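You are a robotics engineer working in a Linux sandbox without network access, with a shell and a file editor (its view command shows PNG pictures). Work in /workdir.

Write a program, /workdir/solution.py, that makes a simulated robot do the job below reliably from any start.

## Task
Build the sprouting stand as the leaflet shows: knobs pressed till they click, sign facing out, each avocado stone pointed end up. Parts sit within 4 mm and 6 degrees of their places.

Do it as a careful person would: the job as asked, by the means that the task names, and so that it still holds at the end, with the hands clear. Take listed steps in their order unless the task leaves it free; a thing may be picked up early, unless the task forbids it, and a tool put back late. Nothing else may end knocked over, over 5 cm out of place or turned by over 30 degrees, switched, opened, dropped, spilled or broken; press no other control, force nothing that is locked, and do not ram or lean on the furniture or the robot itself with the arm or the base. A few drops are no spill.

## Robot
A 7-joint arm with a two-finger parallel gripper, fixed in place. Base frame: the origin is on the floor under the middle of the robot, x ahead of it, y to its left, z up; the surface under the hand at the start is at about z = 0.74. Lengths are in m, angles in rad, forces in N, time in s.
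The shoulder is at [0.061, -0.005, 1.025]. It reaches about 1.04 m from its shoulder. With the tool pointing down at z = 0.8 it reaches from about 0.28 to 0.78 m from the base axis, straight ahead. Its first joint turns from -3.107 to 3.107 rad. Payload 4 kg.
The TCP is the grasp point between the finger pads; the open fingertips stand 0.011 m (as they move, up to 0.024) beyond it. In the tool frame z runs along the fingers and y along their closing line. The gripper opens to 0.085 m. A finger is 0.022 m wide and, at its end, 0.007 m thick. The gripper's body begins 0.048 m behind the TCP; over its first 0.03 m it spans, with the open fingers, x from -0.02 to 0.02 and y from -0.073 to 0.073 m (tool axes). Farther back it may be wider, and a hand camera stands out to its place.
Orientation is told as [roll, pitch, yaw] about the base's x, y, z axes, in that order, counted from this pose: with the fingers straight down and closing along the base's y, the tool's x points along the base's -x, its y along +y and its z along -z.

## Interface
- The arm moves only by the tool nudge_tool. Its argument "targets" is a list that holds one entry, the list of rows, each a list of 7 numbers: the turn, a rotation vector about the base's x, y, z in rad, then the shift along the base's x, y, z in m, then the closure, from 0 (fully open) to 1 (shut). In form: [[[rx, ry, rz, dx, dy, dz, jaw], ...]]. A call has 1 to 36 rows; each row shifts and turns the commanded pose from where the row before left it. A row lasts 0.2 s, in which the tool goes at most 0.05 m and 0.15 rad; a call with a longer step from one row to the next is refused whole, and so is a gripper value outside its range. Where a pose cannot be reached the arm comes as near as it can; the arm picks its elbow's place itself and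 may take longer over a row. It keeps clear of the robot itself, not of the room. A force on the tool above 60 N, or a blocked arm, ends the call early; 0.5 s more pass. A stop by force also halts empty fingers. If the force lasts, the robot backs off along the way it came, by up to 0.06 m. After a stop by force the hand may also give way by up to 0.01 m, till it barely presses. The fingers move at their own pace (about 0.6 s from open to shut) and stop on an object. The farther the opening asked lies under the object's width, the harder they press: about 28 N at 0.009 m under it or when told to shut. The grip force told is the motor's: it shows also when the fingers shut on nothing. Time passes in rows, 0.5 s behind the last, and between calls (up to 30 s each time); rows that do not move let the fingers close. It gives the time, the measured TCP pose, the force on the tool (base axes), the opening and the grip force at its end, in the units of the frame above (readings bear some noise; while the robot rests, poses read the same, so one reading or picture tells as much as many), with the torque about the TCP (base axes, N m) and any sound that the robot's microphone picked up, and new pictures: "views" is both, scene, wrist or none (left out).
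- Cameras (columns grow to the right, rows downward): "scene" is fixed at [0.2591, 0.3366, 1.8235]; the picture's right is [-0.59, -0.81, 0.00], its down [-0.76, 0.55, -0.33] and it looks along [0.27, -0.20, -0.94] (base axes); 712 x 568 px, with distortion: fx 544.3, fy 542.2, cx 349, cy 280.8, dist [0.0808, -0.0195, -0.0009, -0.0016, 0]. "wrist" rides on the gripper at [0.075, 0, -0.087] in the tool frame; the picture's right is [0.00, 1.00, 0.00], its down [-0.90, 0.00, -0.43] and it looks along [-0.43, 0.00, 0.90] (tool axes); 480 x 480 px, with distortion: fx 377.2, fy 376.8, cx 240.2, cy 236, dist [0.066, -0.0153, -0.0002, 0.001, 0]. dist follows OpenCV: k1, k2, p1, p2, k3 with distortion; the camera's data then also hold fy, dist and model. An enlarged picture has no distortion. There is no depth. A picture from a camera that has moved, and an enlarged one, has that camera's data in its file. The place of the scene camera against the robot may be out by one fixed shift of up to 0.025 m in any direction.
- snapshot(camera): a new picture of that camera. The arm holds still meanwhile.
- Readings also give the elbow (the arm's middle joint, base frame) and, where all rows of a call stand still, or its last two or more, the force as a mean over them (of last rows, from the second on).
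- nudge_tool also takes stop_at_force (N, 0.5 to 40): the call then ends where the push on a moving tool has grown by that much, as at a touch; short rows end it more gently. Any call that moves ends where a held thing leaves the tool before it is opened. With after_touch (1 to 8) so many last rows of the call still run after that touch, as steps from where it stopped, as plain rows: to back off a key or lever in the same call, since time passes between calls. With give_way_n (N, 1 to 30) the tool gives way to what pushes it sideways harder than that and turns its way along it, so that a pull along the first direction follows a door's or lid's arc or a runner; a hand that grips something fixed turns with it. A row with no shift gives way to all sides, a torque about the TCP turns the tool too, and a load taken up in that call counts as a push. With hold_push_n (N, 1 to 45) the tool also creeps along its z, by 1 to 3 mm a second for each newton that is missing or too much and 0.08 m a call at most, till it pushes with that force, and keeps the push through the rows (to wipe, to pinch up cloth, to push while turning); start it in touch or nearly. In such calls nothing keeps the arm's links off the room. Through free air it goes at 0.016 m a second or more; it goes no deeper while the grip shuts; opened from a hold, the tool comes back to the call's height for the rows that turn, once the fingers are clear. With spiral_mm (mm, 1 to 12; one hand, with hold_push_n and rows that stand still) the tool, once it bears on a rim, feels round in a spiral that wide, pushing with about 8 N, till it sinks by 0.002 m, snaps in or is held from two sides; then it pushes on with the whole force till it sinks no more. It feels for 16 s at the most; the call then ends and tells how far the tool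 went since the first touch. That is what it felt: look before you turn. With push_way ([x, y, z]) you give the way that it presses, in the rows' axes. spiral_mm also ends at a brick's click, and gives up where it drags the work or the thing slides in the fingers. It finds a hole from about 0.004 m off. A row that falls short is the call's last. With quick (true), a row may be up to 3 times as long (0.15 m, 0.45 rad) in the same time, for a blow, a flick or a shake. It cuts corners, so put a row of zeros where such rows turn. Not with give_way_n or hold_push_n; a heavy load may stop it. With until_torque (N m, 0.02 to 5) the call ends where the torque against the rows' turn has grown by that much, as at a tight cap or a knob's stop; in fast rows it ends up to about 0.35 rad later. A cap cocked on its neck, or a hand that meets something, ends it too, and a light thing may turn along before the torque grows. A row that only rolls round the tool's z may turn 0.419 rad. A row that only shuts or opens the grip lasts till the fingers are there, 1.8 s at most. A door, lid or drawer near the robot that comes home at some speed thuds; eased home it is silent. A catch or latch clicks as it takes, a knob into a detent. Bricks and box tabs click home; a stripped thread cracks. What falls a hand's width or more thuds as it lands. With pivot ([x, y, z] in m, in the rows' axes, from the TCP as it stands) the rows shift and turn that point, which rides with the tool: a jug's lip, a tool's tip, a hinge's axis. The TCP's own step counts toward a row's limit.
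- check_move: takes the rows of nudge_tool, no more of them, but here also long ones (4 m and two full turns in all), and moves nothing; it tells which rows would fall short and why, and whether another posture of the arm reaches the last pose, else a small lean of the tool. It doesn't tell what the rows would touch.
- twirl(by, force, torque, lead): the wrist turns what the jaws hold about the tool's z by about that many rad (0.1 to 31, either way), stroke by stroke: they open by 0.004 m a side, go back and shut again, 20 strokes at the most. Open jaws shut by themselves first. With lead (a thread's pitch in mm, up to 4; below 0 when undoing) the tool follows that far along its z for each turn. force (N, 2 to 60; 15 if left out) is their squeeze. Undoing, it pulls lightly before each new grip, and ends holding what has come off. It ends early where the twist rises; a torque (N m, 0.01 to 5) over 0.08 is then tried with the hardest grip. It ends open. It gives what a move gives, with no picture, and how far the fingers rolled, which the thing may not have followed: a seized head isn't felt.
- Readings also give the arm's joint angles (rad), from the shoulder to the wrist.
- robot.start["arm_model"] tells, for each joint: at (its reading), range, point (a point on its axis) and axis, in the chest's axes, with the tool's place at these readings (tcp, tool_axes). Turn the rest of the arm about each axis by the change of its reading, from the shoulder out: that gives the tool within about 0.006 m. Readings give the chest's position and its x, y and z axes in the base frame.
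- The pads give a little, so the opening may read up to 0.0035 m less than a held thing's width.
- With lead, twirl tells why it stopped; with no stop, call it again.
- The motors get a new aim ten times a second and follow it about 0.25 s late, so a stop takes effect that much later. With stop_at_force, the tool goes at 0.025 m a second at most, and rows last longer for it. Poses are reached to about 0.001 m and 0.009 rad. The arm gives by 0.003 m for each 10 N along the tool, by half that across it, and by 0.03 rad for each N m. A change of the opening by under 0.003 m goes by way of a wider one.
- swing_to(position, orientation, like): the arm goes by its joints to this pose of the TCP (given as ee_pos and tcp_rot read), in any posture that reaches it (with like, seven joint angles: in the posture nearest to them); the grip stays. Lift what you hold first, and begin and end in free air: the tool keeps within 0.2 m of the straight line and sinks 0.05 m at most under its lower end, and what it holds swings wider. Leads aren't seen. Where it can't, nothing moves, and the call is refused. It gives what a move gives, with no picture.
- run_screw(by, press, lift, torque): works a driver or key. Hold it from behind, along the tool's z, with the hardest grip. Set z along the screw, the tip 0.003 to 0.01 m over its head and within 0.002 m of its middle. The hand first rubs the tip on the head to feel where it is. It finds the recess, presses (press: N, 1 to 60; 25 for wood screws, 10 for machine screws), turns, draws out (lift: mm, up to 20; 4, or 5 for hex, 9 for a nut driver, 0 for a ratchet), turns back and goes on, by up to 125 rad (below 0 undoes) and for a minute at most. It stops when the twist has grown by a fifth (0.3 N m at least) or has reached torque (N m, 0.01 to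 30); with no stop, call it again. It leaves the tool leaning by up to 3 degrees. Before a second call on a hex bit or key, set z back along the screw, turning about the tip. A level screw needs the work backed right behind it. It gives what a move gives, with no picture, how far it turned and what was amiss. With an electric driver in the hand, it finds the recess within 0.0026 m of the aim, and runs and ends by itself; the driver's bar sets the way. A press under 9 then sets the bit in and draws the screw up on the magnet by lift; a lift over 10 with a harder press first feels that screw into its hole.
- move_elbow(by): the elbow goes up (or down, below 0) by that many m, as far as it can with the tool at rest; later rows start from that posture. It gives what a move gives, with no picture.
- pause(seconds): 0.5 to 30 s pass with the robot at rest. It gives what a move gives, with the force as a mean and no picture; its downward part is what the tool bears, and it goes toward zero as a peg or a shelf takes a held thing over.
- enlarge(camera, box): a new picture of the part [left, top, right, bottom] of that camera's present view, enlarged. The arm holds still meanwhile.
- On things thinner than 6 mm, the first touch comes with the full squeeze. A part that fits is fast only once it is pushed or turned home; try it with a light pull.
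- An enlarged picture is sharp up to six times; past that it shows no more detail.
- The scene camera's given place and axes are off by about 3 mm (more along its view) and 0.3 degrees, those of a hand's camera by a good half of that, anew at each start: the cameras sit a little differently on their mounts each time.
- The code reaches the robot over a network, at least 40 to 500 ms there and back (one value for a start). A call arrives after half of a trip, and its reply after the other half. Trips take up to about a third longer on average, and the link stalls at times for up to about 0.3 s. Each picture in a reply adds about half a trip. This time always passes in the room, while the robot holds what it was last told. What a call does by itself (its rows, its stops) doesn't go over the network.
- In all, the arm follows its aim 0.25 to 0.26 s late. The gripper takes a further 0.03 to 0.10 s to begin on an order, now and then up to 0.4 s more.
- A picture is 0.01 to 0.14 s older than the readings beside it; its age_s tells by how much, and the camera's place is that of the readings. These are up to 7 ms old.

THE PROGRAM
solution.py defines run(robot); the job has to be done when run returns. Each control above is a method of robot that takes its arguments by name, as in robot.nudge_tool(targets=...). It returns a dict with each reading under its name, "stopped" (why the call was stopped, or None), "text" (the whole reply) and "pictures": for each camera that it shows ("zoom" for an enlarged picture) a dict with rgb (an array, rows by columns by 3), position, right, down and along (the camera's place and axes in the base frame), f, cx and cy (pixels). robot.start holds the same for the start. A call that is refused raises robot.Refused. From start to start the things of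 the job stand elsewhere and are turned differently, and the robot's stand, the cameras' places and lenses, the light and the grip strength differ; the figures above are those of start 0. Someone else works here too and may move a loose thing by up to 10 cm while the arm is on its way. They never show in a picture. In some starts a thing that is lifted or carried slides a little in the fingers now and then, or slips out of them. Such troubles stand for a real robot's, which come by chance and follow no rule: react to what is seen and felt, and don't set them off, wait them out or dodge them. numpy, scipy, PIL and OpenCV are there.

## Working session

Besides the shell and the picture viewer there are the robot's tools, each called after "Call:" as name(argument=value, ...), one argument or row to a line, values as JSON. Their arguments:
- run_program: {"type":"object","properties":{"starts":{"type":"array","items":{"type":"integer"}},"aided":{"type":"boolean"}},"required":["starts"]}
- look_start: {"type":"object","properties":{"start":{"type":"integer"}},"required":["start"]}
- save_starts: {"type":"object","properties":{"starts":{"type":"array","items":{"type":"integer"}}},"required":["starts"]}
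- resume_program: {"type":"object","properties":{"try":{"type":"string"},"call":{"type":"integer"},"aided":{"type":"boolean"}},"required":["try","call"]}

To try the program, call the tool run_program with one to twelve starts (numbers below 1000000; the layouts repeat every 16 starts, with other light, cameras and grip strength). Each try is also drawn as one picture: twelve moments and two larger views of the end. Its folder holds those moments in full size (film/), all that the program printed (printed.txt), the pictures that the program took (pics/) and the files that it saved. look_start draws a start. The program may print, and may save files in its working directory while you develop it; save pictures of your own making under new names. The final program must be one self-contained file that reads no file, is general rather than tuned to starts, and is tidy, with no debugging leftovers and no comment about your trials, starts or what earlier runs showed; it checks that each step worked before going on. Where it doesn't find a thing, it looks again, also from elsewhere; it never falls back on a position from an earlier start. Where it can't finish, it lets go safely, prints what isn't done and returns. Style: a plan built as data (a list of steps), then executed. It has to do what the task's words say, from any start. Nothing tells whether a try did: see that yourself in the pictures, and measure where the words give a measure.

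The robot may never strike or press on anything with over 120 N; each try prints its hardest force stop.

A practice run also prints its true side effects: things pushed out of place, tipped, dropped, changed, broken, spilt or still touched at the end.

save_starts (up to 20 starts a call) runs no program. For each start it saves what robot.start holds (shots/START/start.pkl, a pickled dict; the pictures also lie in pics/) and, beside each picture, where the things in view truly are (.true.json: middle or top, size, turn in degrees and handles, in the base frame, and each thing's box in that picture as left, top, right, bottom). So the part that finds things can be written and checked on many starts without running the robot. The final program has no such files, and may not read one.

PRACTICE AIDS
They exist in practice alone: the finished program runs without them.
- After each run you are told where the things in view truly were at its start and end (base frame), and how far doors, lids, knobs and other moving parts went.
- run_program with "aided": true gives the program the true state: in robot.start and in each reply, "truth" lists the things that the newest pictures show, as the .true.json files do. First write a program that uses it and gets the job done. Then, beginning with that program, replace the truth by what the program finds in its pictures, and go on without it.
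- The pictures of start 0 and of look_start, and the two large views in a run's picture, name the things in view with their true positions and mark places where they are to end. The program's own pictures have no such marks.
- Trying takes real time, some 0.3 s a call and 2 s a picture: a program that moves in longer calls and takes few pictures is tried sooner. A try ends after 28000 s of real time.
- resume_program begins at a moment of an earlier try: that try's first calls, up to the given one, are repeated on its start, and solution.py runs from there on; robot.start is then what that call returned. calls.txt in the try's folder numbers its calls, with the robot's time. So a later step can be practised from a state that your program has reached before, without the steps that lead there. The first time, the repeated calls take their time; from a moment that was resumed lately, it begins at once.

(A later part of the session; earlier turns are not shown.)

```bash
cd /workdir; cat src/c_shapes.py src/d_view.py
```

```text
# ---------------------------------------------------------------- shapes

class Block:
    """A box, given in mm by its middle (x, y), its size (x, y) and the heights of its underside and top."""

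    def __init__(self, at, size, heights):
        self.middle = np.array([*at, np.mean(heights)]) * MM
        self.half = np.array([*size, heights[1] - heights[0]]) * MM / 2

    def distance(self, points):
        return (np.abs(points - self.middle) - self.half).max(axis=-1)

    def corners(self):
        return self.middle + self.half * np.array(list(product((-1, 1), repeat=3)))

    def edges(self, eye, spacing):
        points, tangents = [], []
        for axis, along in enumerate(np.eye(3)):
            count = int(round(2 * self.half[axis] / spacing))
            steps = np.outer((np.arange(count) + 0.5) / max(count, 1), along) * 2 * self.half[axis]
            for corner in self.corners():
                if corner[axis] < self.middle[axis]:
                    points.append(corner + steps)
                    tangents.append(np.tile(along, (count, 1)))
        return np.vstack(points), np.vstack(tangents)


class Lathe:
    """A convex turned body, given in mm by its (radius, height) outline from the bottom up."""

    def __init__(self, outline, at=(0, 0), creases=None):
        self.outline = np.array(outline, float) * MM
        self.at = np.array([*at, 0.0]) * MM
        self.creases = self.outline if creases is None else self.outline[list(creases)]
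        sides = np.diff(self.outline, axis=0)
        self.normals = np.vstack([[0, -1], unit(sides[:, ::-1] * [1, -1]), [0, 1]])
        self.offsets = np.sum(self.normals * np.vstack([self.outline[:1], self.outline]), axis=1)
        self.arc = np.r_[0, np.cumsum(np.linalg.norm(sides, axis=1))]

    def distance(self, points):
        radius, height = np.hypot(points[..., 0] - self.at[0], points[..., 1] - self.at[1]), points[..., 2]
        return reduce(np.maximum, (radius * r + height * z - offset for (r, z), offset in zip(self.normals, self.offsets)))

    def corners(self):
        return np.vstack([self.ring(r, z, np.arange(12) * np.pi / 6) for r, z in self.outline])

    def ring(self, radius, height, angles):
        return self.at + np.stack([radius * np.cos(angles), radius * np.sin(angles), height + 0 * angles], axis=-1)

    def edges(self, eye, spacing):
        """The creases, and the silhouette as it is seen from the eye."""
        points, tangents = [], []
        for radius, height in self.creases:
            angles = np.linspace(0, 2 * np.pi, max(6, int(2 * np.pi * radius / spacing)), endpoint=False)
            points.append(self.ring(radius, height, angles))
            tangents.append(np.stack([-np.sin(angles), np.cos(angles), 0 * angles], axis=-1))
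        eye = eye - self.at
        arc = np.arange(0.05 * MM, self.arc[-1], 0.1 * MM)
        radius, height = (np.interp(arc, self.arc, values) for values in self.outline.T)
        slope = np.unwrap(np.arctan2(self.normals[1:-1, 1], self.normals[1:-1, 0]))
        slope = np.interp(arc, (self.arc[1:] + self.arc[:-1]) / 2, slope)
        facing = (radius - np.tan(slope) * (eye[2] - height)) / max(np.hypot(eye[0], eye[1]), 1e-6)
        on = np.abs(facing) < 1
        for side in (-1, 1) if on.sum() > 2 else ():
            angles = np.arctan2(eye[1], eye[0]) + side * np.arccos(facing[on])
            curve = self.ring(radius[on], height[on], angles)
            normal = np.stack([np.cos(angles), np.sin(angles), np.tan(slope[on])], axis=-1)
            sight = unit(curve - self.at - eye)
            way = np.r_[0, np.cumsum(np.linalg.norm(np.cross(np.diff(curve, axis=0), sight[1:]), axis=1))]
            picks = np.unique(np.searchsorted(way, np.arange(min(spacing, way[-1]) / 2, way[-1], spacing)))
            points.append(curve[picks])
            tangents.append(unit(np.cross(normal[picks], sight[picks])))
        return np.vstack(points or [np.zeros((0, 3))]), np.vstack(tangents or [np.zeros((0, 3))])


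class Shape:
    """Bodies less hollows."""

    def __init__(self, bodies, hollows=(), clear=False):
        self.bodies, self.hollows, self.clear = bodies, hollows, clear
        self.hull = np.vstack([body.corners() for body in bodies])
        low, high = self.hull.min(axis=0), self.hull.max(axis=0)
        self.middle, self.size = (low + high) / 2, high - low
        self.radius = np.linalg.norm(self.hull - self.middle, axis=1).max()
        self.round = all(isinstance(body, Lathe) for body in bodies)
        step = min(np.prod(self.size) ** (1 / 3) / 14, 3 * MM)
        axes = [np.linspace(a + 0.2 * MM, b - 0.2 * MM, max(3, int((b - a) / step))) for a, b in zip(low, high)]
        grid = np.stack(np.meshgrid(*axes), axis=-1).reshape(-1, 3)
        depth = self.distance(grid)
        order = np.random.default_rng(0).permutation(len(grid))
        self.inside = grid[order][depth[order] < -min(2.5 * MM, self.size.min() / 5)][:60]
        self.skin = grid[order][(depth[order] < 0) & (depth[order] > -0.7 * step)][:900]

    def distance(self, points):
        result = reduce(np.minimum, (body.distance(points) for body in self.bodies))
        return reduce(np.maximum, (0.02 * MM - hollow.distance(points) for hollow in self.hollows), result)

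    def hides(self, points, eye):
        """Which of the points have this shape on their line of sight (all in the shape's own frame)."""
        sight = unit(eye - points) + 1e-9
        ends = (self.middle + np.array([[[-0.5]], [[0.5]]]) * self.size - points) / sight
        enter, leave = np.maximum(ends.min(axis=0).max(axis=1), 0), ends.max(axis=0).min(axis=1)
        hidden = (leave > enter) & (not self.clear)
        steps = enter[hidden, None] + (leave - enter)[hidden, None] * np.linspace(0.14, 0.98, 12) ** 2
        rays = points[hidden, None] + sight[hidden, None] * steps[..., None]
        hidden[hidden] = (self.distance(rays) < -0.04 * MM).any(axis=1)
        return hidden

    def edges(self, eye, spacing):
        """Points and tangents of the edges that the eye sees (all in the shape's own frame)."""
        pieces = [solid.edges(eye, spacing) for solid in (*self.bodies, *self.hollows)]
        points, tangents = (np.vstack(arrays) for arrays in zip(*pieces))
        seen = ~self.hides(points, eye) & (self.distance(points) < 0.1 * MM)
        return points[seen], tangents[seen]


SHAPES = {
    "base": Shape([Block((0, 0), (284, 112), (0, 30))],
                  [Block((x, 8), (14, 60), (12, 30)) for x in (-120, 120)] + [Block((0, -41.4), (85, 8), (12, 30))]),
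    "board": Shape([Block((0, 0), (9.8, 55.8), (0, 70)), Lathe([(3.9, 70), (3.9, 87.3), (2.6, 90)], creases=[0, 2])]),
    "sign": Shape([Block((0, 0), (80, 4), (0, 58))]),
    "deck": Shape([Block((0, 0), (272, 58), (0, 8))],
                  [Lathe([(4.8, 0), (4.8, 8)], (x, 0)) for x in (-120, 120)]
                  + [Lathe([(23.1, 0), (23.1, 8)], (x, 0)) for x in (-72, 0, 72)]),
    "knob": Shape([Lathe([(8.9, 0), (10.85, 3), (10.85, 15), (8, 20.4)], creases=[0, 3])],
                  [Lathe([(5.8, 0), (4.5, 3)], creases=[0])]),
    "beaker": Shape([Lathe([(20.5, 0), (21.8, 3), (21.8, 92)], creases=[1, 2]),
                     Lathe([(19.55, 91.9), (19.55, 92)], creases=[1])], clear=True),
    "beaker's foot": Shape([Lathe([(20.5, 0), (21.8, 3)]), Lathe([(19.55, 5.6), (19.55, 5.8)], creases=[1])], clear=True),
    "collar": Shape([Lathe([(18.8, 0), (18.8, 8.2)]), Lathe([(26.4, 8.2), (27, 20)])],
                    [Lathe([(12.45, 0), (12.45, 8)], creases=[0]), Lathe([(12.45, 8), (23.4, 20)])]),
    "stone": Shape([Lathe([(5, 0), (8.6, 1.2), (12.9, 4), (16.2, 8), (18.3, 13), (19, 18), (18.5, 23), (16.9, 28),
                           (14.5, 33), (11.1, 38), (7, 42), (3.3, 44.8), (0.8, 46)], creases=[])]),
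    "rack": Shape([Block((0, 0), (143, 110), (0, 17))],
                  [Block((x, 0), (14, 60), (5, 17)) for x in (1.7, 51.7)] + [Block((-50.1, 0), (8, 85), (5, 17))]),
}


HAND_BLOCKS = [Block((0, 0), (40, 90), (-92, -48)), Block((0, 0), (76, 76), (-200, -92)),
               Block((0, 0), (90, 90), (-350, -200)), Block((80, 0), (34, 34), (-117, -80)),
               Block((55, 0), (47, 90), (-170, -131)), Block((-46, 0), (22, 34), (-120, -75))]


def finger_blocks(opening):
    """The fingers as boxes in the tool frame, the two pads first."""
    half, tip = opening / 2 / MM, fingertip(opening) / MM
    sizes = [(half + 3.5, (22, 7), (tip - 38, tip)), (half + 10.3, (16, 6.5), (tip - 38, tip - 5)),
             (half + 12, (28, 24), (tip - 46, tip - 36)), (half + 16, (28, 32), (tip - 55, tip - 43))]
    for share in (0.17, 0.5, 0.83):
        height = tip - 48 - share * (27 + tip)
        sizes += [(half + 26 + share * (36 - half), (28, 16), (height - 8, height + 8)),
                  (half + 10 + share * (5 - half), (38, 14), (height - 11, height + 4))]
    return [Block((0, side * y), size, heights) for y, size, heights in sizes for side in (-1, 1)]


# ---------------------------------------------------------------- pictures

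NOMINAL_MOUNT = pose([0.075, 0, -0.0874], about_y(-np.arcsin(0.4313)) @ about_z(np.pi / 2))
FAINT = 0.006  # the contrast of an edge that only just shows
FINE = 256  # steps per grey level in which pictures are kept
TAN = ((0.07, 0.13, -1.2), (0.28, 0.50, 0.6))
COLOURS = {  # boxes of least and greatest log(red / green), log(green / blue) and log brightness, against the table's
    "table": [((-0.03, -0.03, -0.6), (0.03, 0.035, 0.3))],
    "base": [((0.18, 0.15, -1.2), (0.38, 0.48, 0.35))],
    "board": [TAN, ((0.10, 0.25, -2.2), (0.36, 0.70, -0.4))],
    "rack": [TAN],
    "sign": [((-0.15, -0.15, -5.0), (0.25, 0.45, -0.85)), ((-0.04, -0.04, -1.0), (0.04, 0.05, -0.42))],
    "deck": [((-0.40, 0.15, -1.2), (-0.08, 0.70, 0.6))],
    "knob": [((0.38, -0.10, -2.0), (1.60, 0.26, 0.3))],
    "beaker": [((-0.04, -0.04, -0.5), (0.04, 0.045, 0.25))],
    "collar": [((0.02, 0.03, -0.35), (0.10, 0.18, 0.8)), ((-0.08, -0.16, 0.14), (0.10, 0.18, 0.8))],
    "stone": [((0.31, 0.26, -1.5), (0.60, 0.60, 0.0))],
}
BITS = {kind: np.uint16(1 << index) for index, kind in enumerate(COLOURS)}


class Camera:
    """The wrist camera: its place on the tool, and the colour of the table as a reference."""

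    def __init__(self):
        self.mount = NOMINAL_MOUNT
        self.grey = None

    def balance(self, views):
        """Takes the commonest hue of these pictures for that of the table."""
        hues = np.vstack([view.logs()[view.free][::7, :2].copy() for view in views])
        self.grey = np.median(hues, axis=0)
        for spread in (0.1, 0.05, 0.03, 0.02):
            self.grey = np.median(hues[np.abs(hues - self.grey).max(axis=1) < spread], axis=0)


class View:
    """One wrist picture, free of distortion, with the tool's pose and the pixels that the hand leaves free."""

    def __init__(self, camera, picture, tool, opening):
        self.camera, self.tool = camera, tool.copy()
        self.focal = np.array([picture["f"], picture.get("fy", picture["f"])])
        self.centre = np.array([picture["cx"], picture["cy"]])
        rows, columns = picture["rgb"].shape[:2]
        lens = np.array([[self.focal[0], 0, self.centre[0]], [0, self.focal[1], self.centre[1]], [0, 0, 1]])
        x, y = cv2.initUndistortRectifyMap(lens, np.array(picture.get("dist", np.zeros(5))), None, lens,
                                           (columns, rows), cv2.CV_32FC1)
        self.levels = cv2.remap(np.uint16(picture["rgb"]) * FINE, x, y, cv2.INTER_CUBIC, borderMode=cv2.BORDER_REPLICATE)
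        covered = ((x < 1) | (y < 1) | (x > columns - 2) | (y > rows - 2)).astype(np.uint8)
        covered[[0, -1]] = covered[:, [0, -1]] = 1
        for block in finger_blocks(opening):
            local = apply(inverse(camera.mount), block.corners())
            pixels = local[:, :2] / np.maximum(local[:, 2:], 0.01) * self.focal + self.centre
            cv2.fillConvexPoly(covered, cv2.convexHull(np.round(pixels).astype(np.int32)), 1)
        self.free = ndimage.distance_transform_edt(covered == 0) > 0.01 * self.focal[0]

    @property
    def rgb(self):
        return self.levels / np.float32(FINE)

    @property
    def eye(self):
        return self.tool @ self.camera.mount

    def project(self, points):
        eye = self.eye
        local = (eye[:3, :3].T @ (np.reshape(points, (-1, 3)) - eye[:3, 3]).T)
        pixels = local[:2] / np.maximum(local[2], 1e-3) * self.focal[:, None] + self.centre[:, None]
        return pixels.T.reshape(*np.shape(points)[:-1], 2)

    def cells(self, pixels):
        """Row and column of these pixels; those outside the picture fall on its rim, which is never free."""
        rows, columns = self.free.shape
        return (np.clip(pixels[..., 1] + 0.5, 0, rows - 1).astype(np.intp),
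                np.clip(pixels[..., 0] + 0.5, 0, columns - 1).astype(np.intp))

    def shows(self, points):
        return self.free[self.cells(self.project(points))]

    def pixel_size(self, point):
        return length(point - self.eye[:3, 3]) / self.focal[0]

    def contrast(self, pixels, normals, offsets):
        """The relative change of colour per pixel across edges, at these offsets along their normals."""
        steps = np.r_[offsets[0] - 0.5 * np.arange(4, 0, -1), offsets, offsets[-1] + 0.5 * np.arange(1, 5)]
        profile = 0
        for along in (-1.5, 0, 1.5):
            spots = (pixels + along * normals[:, ::-1] * [1, -1])[:, None] + steps[:, None] * normals[:, None]
            profile = profile + cv2.remap(self.levels, spots.astype(np.float32), None, cv2.INTER_CUBIC,
                                          borderMode=cv2.BORDER_REPLICATE) / np.float32(3 * FINE)
        slope = 2 * ndimage.gaussian_filter1d(profile, 1.3, axis=1, order=1)[:, 4:-4]
        return np.linalg.norm(slope, axis=2) / (np.linalg.norm(profile, axis=2).mean(axis=1, keepdims=True) + 60)

    def logs(self):
        red, green, blue = np.log(cv2.GaussianBlur(self.rgb, (0, 0), 1) + 6).transpose(2, 0, 1)
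        return np.stack([red - green, green - blue, green], axis=-1)

    @cached_property
    def palette(self):
        """For each pixel, the bits of the kinds whose colour it has."""
        colours = self.logs() - np.r_[self.camera.grey, 0].astype(np.float32)
        table = self.free & (np.abs(colours[..., :2]).max(axis=2) < 0.03)
        colours[..., 2] -= np.median(colours[..., 2][table if table.mean() > 0.03 else self.free])
        return sum(np.any([cv2.inRange(colours, *box) for box in boxes], axis=0) * self.free * BITS[kind]
                   for kind, boxes in COLOURS.items())

    def coloured(self, kind, cells=...):
        """Which of these cells, or of all pixels, have this kind's colour."""
        return self.palette[cells] & BITS[kind] > 0

    def shed(self):
        """Frees the memory of all that can be worked out again."""
        for name in ("palette", "edge_maps"):
            vars(self).pop(name, None)
        return self

    def changed_since(self, earlier, table):
        """The pixels that are not as in an earlier picture from about the same pose."""
        corners = np.mgrid[-0.1:0.2:0.2, -0.1:0.2:0.2, 0:1].reshape(3, -1).T + [*self.eye[:2, 3], table]
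        warp = cv2.getPerspectiveTransform(*(np.float32(view.project(corners)) for view in (earlier, self)))
        old = cv2.warpPerspective(earlier.logs(), warp, self.free.shape[::-1], borderMode=cv2.BORDER_REPLICATE)
        new, near = self.logs(), np.ones((3, 3))
        new -= np.median((new - old)[self.free], axis=0)
        changed = np.maximum(new - cv2.dilate(old, near), cv2.erode(old, near) - new).max(axis=2) > 0.03
        return ndimage.binary_dilation(ndimage.binary_opening(changed & self.free, near), near, 3) & self.free

    @cached_property
    def edge_maps(self):
        """For eight directions of the normal, how clearly an edge lies within two pixels, above the clutter, in %."""
        smooth = cv2.GaussianBlur(self.rgb, (0, 0), 0.8)
        across, down = (cv2.Sobel(smooth, -1, *order) / 8 for order in ((1, 0), (0, 1)))
        level = np.linalg.norm(cv2.GaussianBlur(self.rgb, (0, 0), 2), axis=2) + 60
        maps = []
        for angle in np.arange(8) * np.pi / 8:
            c, s = np.cos(angle), np.sin(angle)
            line = cv2.line(np.zeros((7, 7), np.float32), (round(3 - 3 * s), round(3 + 3 * c)),
                            (round(3 + 3 * s), round(3 - 3 * c)), 1)
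            normal, tangent = (np.linalg.norm(cv2.filter2D(np.float32(a) * across + np.float32(b) * down, -1,
                                                           line / line.sum()), axis=2) for a, b in ((c, s), (-s, c)))
            contrast = np.maximum(normal - 1.5 * tangent, 0) / level
            near = cv2.dilate(contrast ** 2 / (contrast ** 2 + FAINT ** 2), np.ones((3, 3)))
            near = cv2.GaussianBlur(near, (0, 0), 1)
            maps.append(np.int8(np.round(100 * (near - 0.8 * cv2.blur(near, (25, 25))) * self.free)))
        return np.stack(maps)
```

```bash
cd /workdir; cat src/e_fit.py src/f_find.py
```

```text
# ---------------------------------------------------------------- fitting shapes to pictures

@dataclass(eq=False)
class Part:
    kind: str
    place: np.ndarray
    step: "Step" = None

    @property
    def shape(self):
        return SHAPES[self.kind]

    @property
    def middle(self):
        return apply(self.place, self.shape.middle)

    @property
    def hull(self):
        return apply(self.place, self.shape.hull)

    @property
    def top(self):
        return self.hull[:, 2].max()

    @property
    def axis(self):
        return self.place[:3, 2]

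    def distance(self, points):
        return self.shape.distance(apply(inverse(self.place), points))

    def moved(self, change):
        """This part shifted by change[:3] and turned about its middle by change[3:]."""
        rotation = turn(change[3:]) @ self.place[:3, :3]
        return Part(self.kind, pose(self.middle + change[:3] - rotation @ self.shape.middle, rotation))


def freedom(shifts, turns, axes=np.eye(3)):
    """The motions that a fit may make, one standard deviation each: mm along and degrees about these axes."""
    return block_diag(axes * np.multiply(shifts, MM), axes * np.multiply(turns, DEG))


ON_TABLE = freedom((6, 6, 0), (0, 0, 5))
UPRIGHT = freedom((6, 6, 3), (0, 0, 5))
LOOSE = freedom((6, 6, 6), (8, 8, 8))


def in_sight(points, eye, others):
    """Which of the points none of the parts hides from the eye."""
    seen = np.ones(len(points), bool)
    for other in others:
        if seen.any():
            into = inverse(other.place)
            seen[seen] = ~other.shape.hides(apply(into, points[seen]), apply(into, eye[:3, 3]))
    return seen


def unhidden(points, view, others):
    """Which of the points the view shows, past the hand and past the other parts."""
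    seen = view.shows(points)
    seen[seen] = in_sight(points[seen], view.eye, others)
    return seen


def outline(part, view, others=(), spacing=4):
    """The part's edges that the view shows: points in the room, and the edges' normals in the picture."""
    spacing = min(spacing * view.pixel_size(part.middle), max(part.shape.radius / 5, 2 * MM))
    points, tangents = part.shape.edges(apply(inverse(part.place), view.eye[:3, 3]), spacing)
    points, tangents = apply(part.place, points), tangents @ part.place[:3, :3].T
    way = (view.project(points + spacing * tangents) - view.project(points))
    seen = np.linalg.norm(way, axis=1) > 0.3 * spacing / view.pixel_size(part.middle)
    seen[seen] = unhidden(points[seen], view, others)
    return points[seen], unit(way[seen])[:, ::-1] * [1, -1]


def outlines(group, view, others):
    """The outline of a group of parts."""
    return map(np.concatenate, zip(*(outline(part, view, [p for p in (*group, *others) if p is not part]) for part in group)))


def edges_across(view, points, normals, reach):
    """All edges within reach along each point's normal: offsets in pixels, contrasts, and strengths (0 to 1)."""
    offsets = np.arange(-np.ceil(2 * reach), np.ceil(2 * reach) + 1) / 2
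    contrast = view.contrast(view.project(points), normals, offsets)
    before, here, after = contrast[:, :-2], contrast[:, 1:-1], contrast[:, 2:]
    between = np.clip(0.25 * (before - after) / np.minimum(before - 2 * here + after, -1e-9), -0.25, 0.25)
    return offsets[1:-1] + between, here, (here > before) * (here >= after) * here ** 2 / (here ** 2 + FAINT ** 2)


def nearest_edges(view, points, normals, reach):
    """For each point, the offset and the strength of the likeliest edge."""
    offsets, contrasts, strengths = edges_across(view, points, normals, reach)
    best = np.arange(len(points)), (strengths * contrasts ** 0.25 * np.exp(-(offsets / reach) ** 2)).argmax(axis=1)
    return offsets[best], strengths[best]


def edge_terms(group, view, others, reach):
    """Misses in pixels, their weights, and how they change with the group's pose and with the camera's."""
    points, normals = outlines(group, view, others)
    if len(points) < 3:
        return np.zeros(0), np.zeros(0), np.zeros((0, 12))
    misses, weights = nearest_edges(view, points, normals, reach)
    eye = view.eye
    local = (points - eye[:3, 3]) @ eye[:3, :3]
    slope = normals * view.focal / local[:, 2:]
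    slope = np.c_[slope, -np.sum(slope * local[:, :2], axis=1) / local[:, 2]]
    pull = slope @ eye[:3, :3].T
    return misses, weights, np.c_[pull, np.cross(points - group[0].middle, pull), -slope, -np.cross(local, slope)]


def settle(misses, weights, slopes, so_far, scale):
    """The robust least-squares step, for unknowns that each have a prior of one standard deviation."""
    step = np.zeros(len(so_far))
    for spread in scale * np.array([4, 2, 1.4, 1, 1]):
        weighted = slopes.T * weights / (1 + ((misses - slopes @ step) / spread) ** 2) ** 2
        step = np.linalg.solve(weighted @ slopes + np.eye(len(step)), weighted @ misses - so_far)
    return step


def carried(riders, before, after):
    """The parts that ride on one that goes from before to after."""
    return [Part(rider.kind, after.place @ inverse(before.place) @ rider.place) for rider in riders]


def fit(part, views, motions, others=(), reaches=(5, 3, 2, 1.5), riders=()):
    """The part moved so that its edges, and those of the parts that ride on it, lie on those of the pictures."""
    so_far, fitted = np.zeros(motions.shape[1]), part
    for reach in reaches if views else ():
        group = [fitted, *carried(riders, part, fitted)]
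        misses, weights, slopes = map(np.concatenate, zip(*(edge_terms(group, v, others, reach) for v in views)))
        so_far += settle(misses, weights, slopes[:, :6] @ motions, so_far, 0.25 + 0.3 * reach)
        fitted = part.moved(motions @ so_far)
    return fitted


def support(part, views, others=(), unseen=0.0, riders=()):
    """The share of the part's edges that the pictures show, less chance hits; unseen if they hardly show its place."""
    total, count = 0.0, 0
    for view in views:
        points, normals = outlines([part, *riders], view, others)
        if len(points):
            offsets, _, strengths = edges_across(view, points, normals, 7)
            pixels = view.project(points)
            shares = 1 / KDTree(pixels).query_ball_point(pixels, 2, return_length=True)  # edges in line count once
            hits = [(strengths * np.exp(-((offsets - shift) / 1.2) ** 2)).max(axis=1) @ shares for shift in (0, -4.5, 4.5)]
            total, count = total + hits[0] - 0.4 * (hits[1] + hits[2]), count + shares.sum()
    return total / (count + 4) if count >= 15 else unseen


def calibrate(camera, base, views):
    """Fits the camera's place on the tool and the base together, allowing for noisy readings; returns the base."""
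    views = [view for view in views if len(outline(base, view)[0]) > 100]
    shared = block_diag(freedom((6, 6, 1), (0, 0, 3)), freedom((2, 2, 2), (0.25, 0.25, 0.25)))
    noise = freedom((0.15, 0.15, 0.15), (0.04, 0.04, 0.04))
    so_far, fitted, mount = np.zeros(12 + 6 * len(views)), base, camera.mount
    for reach in (10, 8, 6, 4, 3, 2, 2, 2):
        misses, weights, slopes = zip(*(edge_terms([fitted], view, (), reach) for view in views))
        own = block_diag(*(slope[:, 6:] @ noise for slope in slopes))
        so_far += settle(np.concatenate(misses) - own @ so_far[12:], np.concatenate(weights),
                         np.c_[np.vstack(slopes) @ shared, own], so_far, 0.25 + 0.3 * reach)
        change = shared @ so_far[:12]
        fitted, camera.mount = base.moved(change[:6]), mount @ pose(change[6:9], turn(change[9:]))
    return fitted


# ---------------------------------------------------------------- finding parts

WORK_AREA = np.array([[0.15, -0.42], [1.02, 0.82]])
FIXTURE_HEIGHT = 14 * MM
LANDINGS = np.array([0, 14, 30, 90, 122]) * MM  # the tops of table, fixtures, base, deck and seated beakers
LYING = {"board": [about_y(np.pi / 2)], "sign": [turn([np.pi / 2, 0, 0])], "knob": [about_y(120 * DEG), about_y(88 * DEG)],
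         "beaker": [about_y(np.pi / 2)], "collar": [about_y(62 * DEG), about_y(np.pi / 2)],
         "stone": [about_y(116 * DEG)]}


def yawed(shape, rotations):
    """These rotations at all headings, in steps that suit the shape's size."""
    count = int(np.clip(shape.radius / (1.1 * MM), 12, 90))
    return [about_z(yaw) @ rotation for rotation in rotations
            for yaw in np.arange(1 if shape.round and abs(rotation[2, 2]) > 0.999 else count) * 2 * np.pi / count]


def attitudes(kind, tier):
    """Rotations and heights over the table to try: as laid out (tier 0), fallen flat (1), fallen anyhow (2)."""
    shape = SHAPES[kind]
    if tier == 0:
        levels = {"board": [5], "sign": [5], "deck": [2, 13], "stone": [0, 4]}.get(kind, [0])
        rotations = yawed(shape, [np.eye(3)])
        return rotations[:len(rotations) if kind in ("base", "rack") else (len(rotations) + 1) // 2], np.array(levels) * MM
    flat = [np.eye(3)] + LYING.get(kind, []) + [about_y(np.pi)] * shape.round
    if tier == 1:
        return yawed(shape, flat), LANDINGS
    if shape.round:
        return yawed(shape, [about_y(angle * DEG) for angle in range(0, 181, 18)]), LANDINGS
    tilts = [turn(np.eye(3)[axis] * angle * DEG) for axis in (0, 1) for angle in (-72, -54, -36, -18, 18, 36, 54, 72)]
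    tilts = tilts[1:7] + [about_y(angle * DEG) for angle in (-18, -9, 9, 18)] if kind == "deck" else tilts
    return yawed(shape, [tilt @ flat[-1] for tilt in tilts]), LANDINGS[:3]


def sighted_share(test, points, views):
    """For sets of points (last axis but one), the share of their sightings that pass test(view, cells)."""
    hits = sightings = 0
    for view in views:
        cells = view.cells(view.project(points))
        hits, sightings = hits + test(view, cells).sum(axis=-1), sightings + view.free[cells].sum(axis=-1)
    return hits / np.maximum(sightings, 0.6 * points.shape[-2])


def colour_share(kind, points, views):
    return sighted_share(lambda view, cells: view.coloured(kind, cells), points, views)


def edge_share(part, shifts, views):
    """How well the edges of the part, shifted by each of these, meet edges in the pictures."""
    total, weight = np.zeros(len(shifts)), np.zeros(len(shifts))
    for view in views:
        spacing = max(part.shape.radius / 6, 3 * MM)
        points, tangents = part.shape.edges(apply(inverse(part.place), view.eye[:3, 3]), spacing)
        points, tangents = apply(part.place, points), tangents @ part.place[:3, :3].T
        way = view.project(points + MM * tangents) - view.project(points)
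        sizes = np.minimum(np.linalg.norm(way, axis=1) * view.pixel_size(part.middle) / MM, 1)
        bins = np.round(np.arctan2(way[:, 0], -way[:, 1]) * 8 / np.pi).astype(int) % 8
        rows, columns = view.cells(view.project(points + shifts[:, None]))
        total += view.edge_maps[bins, rows, columns] @ sizes / (sizes.sum() + 1e-6)
        weight += view.free[rows, columns] @ sizes / (sizes.sum() + 1e-6)
    return total / (weight + 0.5) / 100


def table_area(views, table):
    """The work area, cut down to the table between its front edge and the wall."""
    grid = np.mgrid[0.1:WORK_AREA[1, 0] + 0.05:0.005, -0.3:0.6:0.01, table:table + 1].reshape(3, -1, 90).transpose(1, 2, 0)
    on_table = grid[colour_share("table", grid, views) > 0.2, 0, 0]
    return np.array([[on_table.min() + 0.01, WORK_AREA[0, 1]], [on_table.max() - 0.025, WORK_AREA[1, 1]]])


def best_shifts(part, shifts, views):
    """The part at those of the shifts that suit the pictures best, as (score, part)."""
    found = []
    for count, least in ((5, 0.25), (20, 0.45)):
        scores = colour_share(part.kind, apply(part.place, part.shape.inside[:count]) + shifts[:, None], views)
        shifts, scores = shifts[scores > least], scores[scores > least] * (0.1 if part.shape.clear else 0.5)
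    if len(shifts):
        middle = shifts.mean(axis=0)
        scores = scores + edge_share(Part(part.kind, shifted(part.place, middle)), shifts - middle, views)
        for _ in range(3):
            best = scores.argmax()
            found.append((scores[best], Part(part.kind, shifted(part.place, shifts[best]))))
            scores[np.linalg.norm((shifts - shifts[best]) * [1, 1, 1.6], axis=1) < 0.02] = -1
    return found


def guesses(kind, views, world, tier, where):
    """The best coarse matches over these cells of the world, as (score, part), the best first."""
    shape, found, cells = SHAPES[kind], [], world.grid[where]
    rotations, levels = attitudes(kind, tier)
    step = 4 * MM if shape.radius < 0.08 else 7 * MM
    around = np.mgrid[-1:2, -1:2, 0:1].reshape(3, -1).T * min(shape.size[:2].max() / 2.5, 0.026)
    tile = np.mgrid[-0.07:0.0699:step, -0.07:0.0699:step, 0:1].reshape(3, -1).T
    footing = world.footing(shape.radius)
    for corner in product(*(np.arange(ends.min(), ends.max(), 0.14) for ends in cells.T if len(ends))):
        centre = np.array([*np.add(corner, 0.07), world.table])
        seeing = [view for view in views if view.shows(centre + tile[::37]).mean() > 0.15]
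        seeing = sorted(seeing, key=lambda view: -view.shows(centre + tile[::37]).mean())[:4]
        spots = np.vstack([tile[(where & (footing > level))[world.cells(centre + tile)]] + UP * level for level in levels])
        if seeing:
            spots = spots[np.any([colour_share(kind, centre + spots[:, None] + around + UP * height, seeing) > 0.06
                                  for height in (0.005, shape.middle[2])], axis=0)]
        for rotation in rotations if seeing and len(spots) else ():
            place = pose(centre - rotation @ shape.middle, rotation)
            found += best_shifts(Part(kind, raised(place, world.table - apply(place, shape.hull)[:, 2].min())), spots, seeing)
    return sorted(found, key=lambda guess: -guess[0])


def overlap(part, other, share=0.08):
    """Whether more than this share of the part would be inside the other."""
    if length(part.middle - other.middle) > part.shape.radius + other.shape.radius:
        return False
    if part.kind == other.kind and length(part.middle - other.middle) < 0.8 * part.shape.size.min():
        return True
    if other.shape.clear and abs((part.middle - other.middle) @ other.axis) > 0.4 * other.shape.size[2]:
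        return False
    return (other.distance(apply(part.place, part.shape.inside)) < -2.5 * MM).mean() > share


def colour_match(part, views, others):
    """The share of what the pictures show of the part that has its colour; a half if they show none of it."""
    points = apply(part.place, part.shape.inside)
    hits = [view.coloured(part.kind, view.cells(view.project(points)))[unhidden(points, view, others)] for view in views]
    return np.concatenate([*hits, [0.5] * 10]).mean()


def belief(part, views, others):
    """How well the pictures bear out the part, by edges and colour."""
    return support(part, views, others) * min(1.0, colour_match(part, views, others) / 0.5)


def search(kind, views, world, others, tier, where):
    """Fitted candidates that leave the known parts their room, as (belief, part), the best first."""
    tried, results = [], []
    for score, guess in guesses(kind, views, world, tier, where):
        near = [other for other in tried if length(other.middle - guess.middle) < 0.015]
        if (len(near) >= (2, 8, 12)[tier] or any(overlap(guess, other, 0.35) for other in others)
                or any(length(turn_of(other.place[:3, :3].T @ guess.place[:3, :3])) < 0.3 for other in near)):
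            continue
        if len(tried) >= (12, 30, 40)[tier] or score < 0.12:
            break
        tried.append(guess)
        seeing = [view for view in views if view.shows(apply(guess.place, guess.shape.inside)).mean() > 0.3]
        motions = LOOSE if tier or kind == "deck" else UPRIGHT if kind == "stone" else ON_TABLE
        part = fit(guess, seeing, motions, others, (7, 5, 3, 2, 1.5))
        if world.area[0, 0] + 0.01 < part.middle[0] < world.area[1, 0]:
            results.append((belief(part, seeing, others), part))
    kept = []
    for share, part in sorted(results, key=lambda result: -result[0]):
        if not any(overlap(part, other) for other in [*others, *(other for _, other in kept)]):
            kept.append((share, part))
    return kept
```

```bash
cd /workdir; cat src/g_world.py src/h_grasp.py
```

```text
# ---------------------------------------------------------------- the room

CELL = 5 * MM


def surface(blocks, spacing):
    """Points on the faces of these boxes."""
    points = []
    for block in blocks:
        axes = [np.linspace(-1, 1, 2 + int(2 * half / spacing)) for half in block.half]
        grid = np.stack(np.meshgrid(*axes), axis=-1).reshape(-1, 3)
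        points.append(block.middle + block.half * grid[np.abs(grid).max(axis=1) == 1])
    return np.vstack(points)


@lru_cache(None)
def hand_points(opening):
    fingers = finger_blocks(opening)
    return np.vstack([surface(fingers[:4], 6 * MM), surface(fingers[4:], 13 * MM), surface(HAND_BLOCKS, 20 * MM)])


def disc(radius):
    size = 2 * int(round(radius / CELL)) + 1
    return cv2.getStructuringElement(cv2.MORPH_ELLIPSE, (size, size))


def depths(room):
    """For each voxel of the room, how many voxels away the nearest one is that is not of it."""
    squares = np.full(room.shape, np.inf, np.float32)
    for level, layer in enumerate(room):
        flat = cv2.distanceTransform(np.uint8(layer), cv2.DIST_L2, cv2.DIST_MASK_PRECISE).clip(0, 100) ** 2
        for other, least in enumerate(squares):
            np.minimum(least, flat + (other - level) ** 2, out=least)
    return np.sqrt(squares, out=squares)


def filled(canvas, corners, value):
    """The canvas with the convex hull of these (column, row) corners painted on it."""
    return cv2.fillConvexPoly(canvas, cv2.convexHull(np.int32(np.round(np.clip(corners, -1e4, 1e4)))), float(value))


class World:
    """The parts that are known, and a height map of all else that stands on the table."""

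    def __init__(self):
        self.table, self.area, self.parts = 0.74, WORK_AREA, []
        self.grid = np.stack(np.meshgrid(*(np.arange(*ends, CELL) for ends in WORK_AREA.T), indexing="ij"), axis=-1)
        self.clutter = np.zeros(self.grid.shape[:2], np.float32)
        self.bare = self.gaps = None

    def of(self, kind):
        return [part for part in self.parts if part.kind == kind]

    def but(self, *parts):
        return [part for part in self.parts if part not in parts]

    @property
    def base(self):
        return self.of("base")[0]

    @property
    def seated(self):
        return [part for part in self.parts if part.step]

    def cells(self, points):
        indices = np.clip((points[..., :2] - WORK_AREA[0]) / CELL + 0.5, 0, np.array(self.clutter.shape) - 1)
        return indices[..., 0].astype(int), indices[..., 1].astype(int)

    def around(self, point=UP, reach=np.inf):
        """The cells of the table within this reach of the point."""
        return ((np.abs(self.grid - point[:2]) < reach) & (self.grid > self.area[0]) & (self.grid < self.area[1])).all(axis=-1)

    def changed(self, views, earlier):
        """The cells over which the pictures show news: no known part, and not what earlier ones from these poses show."""
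        news = {view: view.changed_since(old, self.table) & ~self.explained(view, SHAPES) for view, old in zip(views, earlier)}
        shares = [sighted_share(lambda view, cells: news[view][cells], self.at_height(level + 0.008)[:, :, None], news)
                  * (self.footing(0.02) > level) for level in LANDINGS]
        return (cv2.dilate(np.max(shares, axis=0), disc(0.015)) > 0.6) & self.around()

    def footing(self, reach):
        """For each cell, the greatest height at which a part that reaches so far could find something to lie on."""
        firm = [part for part in self.parts if part.step or not part.shape.round]
        return cv2.dilate(self.heights(firm), disc(reach)) + FIXTURE_HEIGHT + 2 * MM

    def at_height(self, height):
        return np.dstack([self.grid, np.full(self.clutter.shape, self.table + height)])

    def heights(self, parts):
        heights = np.zeros_like(self.clutter)
        for part in sorted(parts, key=lambda part: part.top):
            filled(heights, (part.hull[:, 1::-1] - WORK_AREA[0, ::-1]) / CELL, part.top - self.table)
        return heights

    def explained(self, view, kinds):
        """The pixels that show a known part of these kinds."""
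        mask = np.zeros(view.free.shape, bool)
        for part in self.parts:
            if part.kind in kinds and view.shows(apply(part.place, part.shape.inside)).any():
                mask |= view.coloured(part.kind) & (filled(np.zeros(mask.shape), view.project(part.hull), 1) > 0)
        return mask

    def map_clutter(self, views):
        """Carves away all room that the pictures look through; the rest is parts or clutter."""
        low, high = ([ndimage.minimum_filter(view.coloured("table") | self.explained(view, kinds), 5) for view in views]
                     for kinds in ((), ("base", "deck", "rack")))
        standing = self.grid[..., 0] > self.area[0, 0] + 0.015
        heights = np.zeros_like(self.clutter)
        for height in np.arange(CELL, 0.3, CELL):
            points, masks = self.at_height(height - CELL / 2)[standing], low if height < 0.03 else high
            standing[standing] = ~np.any([m[v.cells(v.project(points))] for m, v in zip(masks, views)], axis=0)
            heights[standing] = height
        self.bare = (heights == 0) & (self.grid[..., 0] > self.area[0, 0] + 0.015)
        tan = cv2.dilate(np.uint8(colour_share("rack", self.at_height(0.012)[:, :, None], views) > 0.45), disc(0.01))
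        tan = ndimage.binary_closing(tan, disc(0.02)) & (cv2.dilate(cv2.medianBlur(heights, 5), disc(0.02)) < 0.2)
        heights[tan] = np.minimum(heights[tan], FIXTURE_HEIGHT)
        explained = cv2.dilate(self.heights(self.parts), disc(0.01)) > 0
        heights[explained] = 0
        labels, count = ndimage.label(heights > 0)
        apart = ndimage.distance_transform_edt(~explained) * CELL
        slivers = np.r_[False, ndimage.maximum(apart, labels, np.arange(1, count + 1)) < 0.012][labels]
        self.clutter = heights * ~slivers
        room = np.arange(CELL / 2, 0.36, CELL)[:, None, None] > self.clutter
        self.gaps = ((depths(room) - depths(~room) + ~room - 0.5) * CELL).transpose(1, 2, 0)

    def skyline(self, margin, tallest=np.inf):
        """The height that keeps this margin over the parts, and over all clutter that is no taller than this."""
        heights = np.maximum(self.clutter * (self.clutter <= tallest), self.heights(self.parts))
        return self.table + margin + cv2.dilate(heights, disc(margin))

    def headroom(self, tool, points, skyline):
        """How far these points, which ride with the tool, stay over the skyline."""
        points = apply(tool, points)
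        return (points[:, 2] - skyline[self.cells(points)]).min()

    def floor(self, part, *ignored):
        """The lowest height that fingertips may reach round the part."""
        angles = np.arange(16) * np.pi / 8
        ring = (min(part.shape.size[:2].max(), 0.06) / 2 + 0.005) * np.c_[np.cos(angles), np.sin(angles), 0 * angles]
        levels = np.arange(self.table, part.top, MM / 2)
        points = (part.middle + ring)[:, None] * [1, 1, 0] + levels[:, None] * UP
        taken = np.any([other.distance(points) < 0 for other in self.but(part, *ignored)], axis=0)
        return max(self.table + 0.8 * MM, np.median((taken * levels).max(axis=1)) + 2 * MM)

    def gap(self, points):
        """How near these points come to the clutter."""
        voxels = (points - [*WORK_AREA[0], self.table + CELL / 2]) / CELL
        return ndimage.map_coordinates(self.gaps, voxels.T, order=1, mode="nearest").min()

    def crowding(self, points, way_out, ignored):
        """The cost of having these points of the hand there and of getting them there; infinite if they hit."""
        cost = 1.5 * max(0.0, 1 - self.gap(points) / 0.018) ** 2
        for part in self.but(ignored):
            near = points[(np.linalg.norm(points[:, :2] - part.middle[:2], axis=1) < part.shape.radius + 0.012)
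                          & (points[:, 2] < part.top + 0.012)]
            if len(near):
                aside = part.distance(near + np.array([0, 0.008, 0.02, 0.04])[:, None, None] * way_out).min()
                cost += np.inf if aside < 0 else max(0.0, 1 - aside / 0.008) ** 2
        return cost

    def free_spots(self, near, ignored):
        """A few places on the table with room to set a part down."""
        room = ndimage.distance_transform_edt(self.bare & (self.heights(self.but(ignored)) == 0)) * CELL
        merit = (np.minimum(room, 0.09) - 0.06 * np.linalg.norm(self.grid - near[:2], axis=-1)
                 - 0.5 * np.maximum(np.abs(np.linalg.norm(self.grid, axis=-1) - 0.56) - 0.07, 0)
                 - (room < min(ignored.shape.radius + 0.01, 0.07)))
        spots = []
        for _ in range(3):
            spots.append(np.r_[self.grid[np.unravel_index(merit.argmax(), merit.shape)], self.table])
            merit[np.linalg.norm(self.grid - spots[-1][:2], axis=-1) < 0.1] -= 0.5
        return spots


# ---------------------------------------------------------------- choosing grasps

@dataclass(frozen=True)
class Grip:
    """Pads this far apart, between two heights at this x of the part (all in mm), closing along its y as turned
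    about its z and tipped about its x (degrees). With roll, the hand is tipped against the faces that it pinches.
    The fingers stay over the part's shoulder."""
    width: float
    heights: tuple
    turn: float = 0.0
    tip: float = 0.0
    roll: float = 0.0
    x: float = 0.0
    shoulder: float = -np.inf
    cost: float = 0.0

    @property
    def centre(self):
        return np.array([self.x, 0, np.mean(self.heights)]) * MM

    def axes(self, lean):
        return turn([(self.tip + self.roll) * DEG, 0, 0]) @ tool_axes(self.turn * DEG, lean)

    def contacts(self):
        """For each pad, the line that it should cover, from the grip's centre."""
        lines = [[(0, side * self.width / 2, z - np.mean(self.heights)) for z in np.linspace(*self.heights, 7)]
                 for side in (-1, 1)]
        return np.array(lines) @ (turn([self.tip * DEG, 0, 0]) @ about_z(self.turn * DEG)).T * MM

    def opening(self, spare):
        return min((self.width + spare) * MM, FULL_OPENING)


def slantwise(kind):
    """Grips for a part that is nearly a ball, closing along any line through its middle or just beside it."""
    shape = SHAPES[kind]
    middle = shape.middle[2] / MM
    return [Grip(np.ptp(shape.hull @ turn([tip * DEG, 0, 0])[:, 1]) / MM - 1, (middle - 1, middle + 1), tip=tip, x=x,
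                 cost=1 + abs(x) / 8) for tip in range(-60, 91, 30) for x in (0, -5, 5)]


GRIPS = {
    "board": [Grip(55.8, (50, 68)), Grip(9.8, (50, 68), 90, cost=0.5)],
    "sign": [Grip(80, (40, 56), turn) for turn in (90, 270)] + [Grip(4, (40, 56), turn, cost=0.7) for turn in (0, 180)],
    "deck": [Grip(58, (2, 6), roll=roll, x=x, cost=(roll / 18) ** 2 + (x / 60) ** 2)
             for roll in (0, -8, 8, -16, 16) for x in (0, -36, 36, -72, 72)],
    "knob": [Grip(22, (8, 15))],
    "beaker": [Grip(44, (72, 88))],
    "collar": [Grip(54, (10, 20))],
    "stone": [Grip(38, (17, 22))],
}
RESCUE_GRIPS = {  # good enough to take a fallen part to a free place
    "board": [Grip(55.8, (z, z + 16), cost=0.5) for z in (4, 27)] + [Grip(7.8, (79, 87), shoulder=72, cost=1)],
    "sign": [Grip(80, (z, z + 16), turn, cost=0.5) for z in (2, 21) for turn in (90, 270)]
    + [Grip(58, (27.5, 30.5), tip=tip, x=x) for tip in (-90, 90) for x in (0, -26, 26)],
    "beaker": [Grip(44, (z, z + 16), cost=0.5) for z in (8, 38)],
    "knob": slantwise("knob"),
    "stone": slantwise("stone"),
}
SPARE_BEFORE, SPARE_AFTER, SQUEEZE = 16, 8, -12
LEANS = np.array([0, *(side * angle for angle in (5, 10, 15, 20, *range(26, 180, 6)) for side in (-1, 1))]) * DEG
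HAND_CORNERS = np.vstack([block.corners() for block in HAND_BLOCKS])
WORST_COST, REGRASP_COST = 12.0, 1.0
STONE_PIVOT = 19 * MM * UP


@dataclass
class Move:
    """A part, to be held with the tool at hold (in the part's frame) and taken from start to goal."""
    cost: float
    part: Part = None
    grip: Grip = None
    hold: np.ndarray = None
    start: np.ndarray = None
    goal: np.ndarray = None


def alike(kind, place):
    """All places that look the same as this one."""
    count = 24 if SHAPES[kind].round else 1 if kind == "sign" else 2
    return [place @ pose(rotation=about_z(2 * np.pi * n / count)) for n in range(count)]


def way_out(tool):
    """Up, as nearly as the pads allow."""
    return unit(UP - tool[2, 1] * tool[:3, 1])


@lru_cache(None)
def best_hold(kind, grip, lean, *floors):
    """The hold that covers the grip best with the fingertips over the floors, and its cost.

    A floor is its normal in the tool's axes and how far the grip's centre is above it.
    """
    axes = grip.axes(lean)
    tips = np.mgrid[-16:17:2, 0:1, -10:24:0.5].reshape(3, -1).T * MM
    corners = tips[:, None] + np.array(list(product((-11, 11), (-grip.width / 2 - 7, grip.width / 2 + 7), [0]))) * MM
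    inward = tips[:, None, None] - grip.contacts() @ axes
    depth = np.minimum(inward[..., 2], PAD_HALF_WIDTH - np.abs(inward[..., 0]))
    cover = np.sqrt(np.clip(depth / (6 * MM), 0, 1)).mean(axis=2).min(axis=1)
    costs = 2 * (1 - cover) + 10 * np.abs(tips[:, 0]) + 3 * np.abs(tips[:, 2])
    costs[depth.max(axis=2).min(axis=1) < 0.5 * MM] = np.inf
    for floor in (*floors, (*axes[2], grip.centre[2] - grip.shoulder * MM)):
        costs[(corners @ floor[:3]).min(axis=1) + floor[3] < 0] = np.inf
    hold = pose(grip.centre + axes @ (tips[costs.argmin()] - UP * fingertip(grip.opening(-1))), axes)
    palm = apply(hold, surface(HAND_BLOCKS, 10 * MM))
    return (costs.min() + grip.cost if SHAPES[kind].distance(palm).min() > 4 * MM else np.inf), hold


@lru_cache(None)
def rough_holds(*grips):
    """For each grip and lean, about where the tool is in the part's frame."""
    return np.array([[pose(grip.centre - 0.008 * axes[:, 2], axes) for axes in map(grip.axes, LEANS)] for grip in grips])


class Station:
    """A place of a part, and the cost of each way to hold it there. A way indexes grips, leans and places alike.

    At first the costs reckon with the arm alone; the hold and the room round the hand are added when they matter.
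    """

    def __init__(self, planner, part, place, grips, spare):
        self.planner, self.part, self.grips, self.spare = planner, part, grips, spare
        self.places = np.array(alike(part.kind, place))
        self.level = planner.world.floor(Part(part.kind, place), part)
        self.holds = rough_holds(*grips)
        self.strains = np.float32([planner.awkwardness(self.places @ holds[:, None]) for holds in self.holds])
        self.costs = self.strains + np.float32([grip.cost / 2 for grip in grips])[:, None, None]
        self.refined = np.zeros(self.costs.shape, bool)

    def floor(self, way):
        place = self.places[way[2]]
        normal = (place @ self.holds[way[:2]])[2, :3]
        return (*normal.round(3), round(apply(place, self.grips[way[0]].centre)[2] - self.level, 4))

    def cost(self, way, hold):
        opening = self.grips[way[0]].opening(self.spare)
        return self.strains[way] + self.planner.crowding(self.places[way[2]] @ hold, opening, self.part)

    def refine(self, way):
        """Works out this station's share of the cost in full; returns whether that was still to do."""
        if self.refined[way]:
            return False
        extra, hold = best_hold(self.part.kind, self.grips[way[0]], LEANS[way[1]], self.floor(way))
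        self.costs[way] = extra / 2 + self.cost(way, hold) if extra < np.inf else np.inf
        self.refined[way] = True
        return True

    def carry_to(self, goal, bound):
        """The cheapest single move from here to the other station, if there is one below the bound."""
        best, shared = Move(bound), min(len(self.grips), len(goal.grips))
        least = self.costs[:shared].min(axis=2) + goal.costs[:shared].min(axis=2)
        while least.min() < min(best.cost, WORST_COST):
            index = np.unravel_index(least.argmin(), least.shape)
            pick, put = ((*index, station.costs[index].argmin()) for station in (self, goal))
            if self.refine(pick) or goal.refine(put):
                least[index] = self.costs[index].min() + goal.costs[index].min()
                continue
            least[index], grip = np.inf, self.grips[index[0]]
            cost, hold = best_hold(self.part.kind, grip, LEANS[index[1]], self.floor(pick), goal.floor(put))
            cost += self.cost(pick, hold) + goal.cost(put, hold)
            if cost < min(best.cost, WORST_COST):
                best = Move(cost, self.part, grip, hold, self.places[pick[2]], goal.places[put[2]])
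        return best

    def way_to(self, goal, rests, moves, bound):
        """The first of at most so many moves to the other station by way of rests, with the cost of them all."""
        best = self.carry_to(goal, bound)
        for rest in rests() if moves > 1 and best.cost > 3 else ():
            first = self.carry_to(rest, best.cost - REGRASP_COST)
            if first.part:
                later = rest.way_to(goal, rests, moves - 1, best.cost - REGRASP_COST - first.cost)
                if later.part:
                    best = replace(first, cost=first.cost + REGRASP_COST + later.cost)
        return best


class Planner:
    """Finds how to take a part to its seat: in one move, or by way of rests."""

    def __init__(self, arm, world):
        self.arm, self.world = arm, world
        self.failed_grasps = []

    def awkwardness(self, tools):
        """The cost of having the arm at a pose, or at each of an array of poses."""
        dip, roll, lean = (np.clip(-tools[..., 2, axis], -1, 1) for axis in range(3))
        dip, roll, lean = np.arcsin(np.maximum(dip, 0)), np.arcsin(np.abs(roll)), np.arccos(lean)
        over_table = (tools[..., 2, :3] @ HAND_CORNERS.T).min(axis=-1) + tools[..., 2, 3] - self.world.table
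        cost = (1.2 * lean ** 2 + 0.4 * lean + 6 * roll ** 2 + 3 * dip ** 4 + np.maximum(0, 1 - over_table / 0.025) ** 2
                + self.arm.strain(tools) + self.arm.strain(pose(0.08 * UP) @ tools))
        return np.where((lean < 70 * DEG) & (roll < 40 * DEG) & (dip < 45 * DEG) & (over_table > 0.005), cost, np.inf)

    def crowding(self, tool, opening, part):
        """The cost of what is near the hand at this pose, or seems to be because a grasp like it has failed."""
        marks = np.array([[0, -0.03, 0], [0, 0.03, 0], [0, 0, -0.04]])
        apart = [min(np.abs(apply(old, marks * [1, side, 1]) - apply(tool, marks)).max() for side in (-1, 1))
                 for old in self.failed_grasps]
        return (self.world.crowding(apply(tool, hand_points(opening)), way_out(tool), part)
                + 2 * np.exp(-(np.array(apart) / 0.015) ** 2).sum())

    def rests(self, part, seat):
        """Places in which the part would stay put: on the table or, for a stone, aslant in its collar."""
        shape = part.shape
        for tilt, yaw in product((30, 55), range(0, 360, 45)) if part.kind == "stone" else ():
            yield seat @ pose(STONE_PIVOT, about_z(yaw * DEG) @ about_y(tilt * DEG)) @ pose(-STONE_PIVOT)
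        flat = {"sign": [turn([side * np.pi / 2, 0, 0]) for side in (-1, 1)], "deck": [np.eye(3)]}.get(
            part.kind, [np.eye(3), LYING.get(part.kind, [None])[-1]])
        for spot, rotation in product(self.world.free_spots(part.middle, part), flat):
            count = 1 if shape.round and rotation[2, 2] == 1 else 4 if rotation[2, 2] == 1 else 6
            for yaw in np.arange(count) * (np.pi if rotation[2, 2] == 1 else 2 * np.pi) / count:
                place = pose(spot - about_z(yaw) @ rotation @ shape.middle, about_z(yaw) @ rotation)
                yield raised(place, self.world.table - apply(place, shape.hull)[:, 2].min())

    def stations(self, part, seat):
        """Where the part is, where it is to go, and a function that gives the rests that it may stop at."""
        grips = GRIPS[part.kind] + RESCUE_GRIPS.get(part.kind, [])

        @lru_cache(None)
        def rests():
            return [Station(self, part, place, GRIPS[part.kind] if length((place - seat)[:3, 3]) < 0.03 else grips,
                            SPARE_BEFORE) for place in self.rests(part, seat)]

        return (Station(self, part, part.place, grips, SPARE_BEFORE),
                Station(self, part, seat, GRIPS[part.kind], SPARE_AFTER), rests)

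    def to_seat(self, parts, seat):
        """The first move toward having one of the parts in the seat; it has no part if there is none."""
        best, stations = Move(2 * WORST_COST), [self.stations(part, seat) for part in parts]
        for moves, (start, goal, rests) in product((1, 2, 3), stations):
            if moves < 3 or not best.part:
                best = min(best, start.way_to(goal, rests, moves, best.cost), key=lambda move: move.cost)
        return best
```

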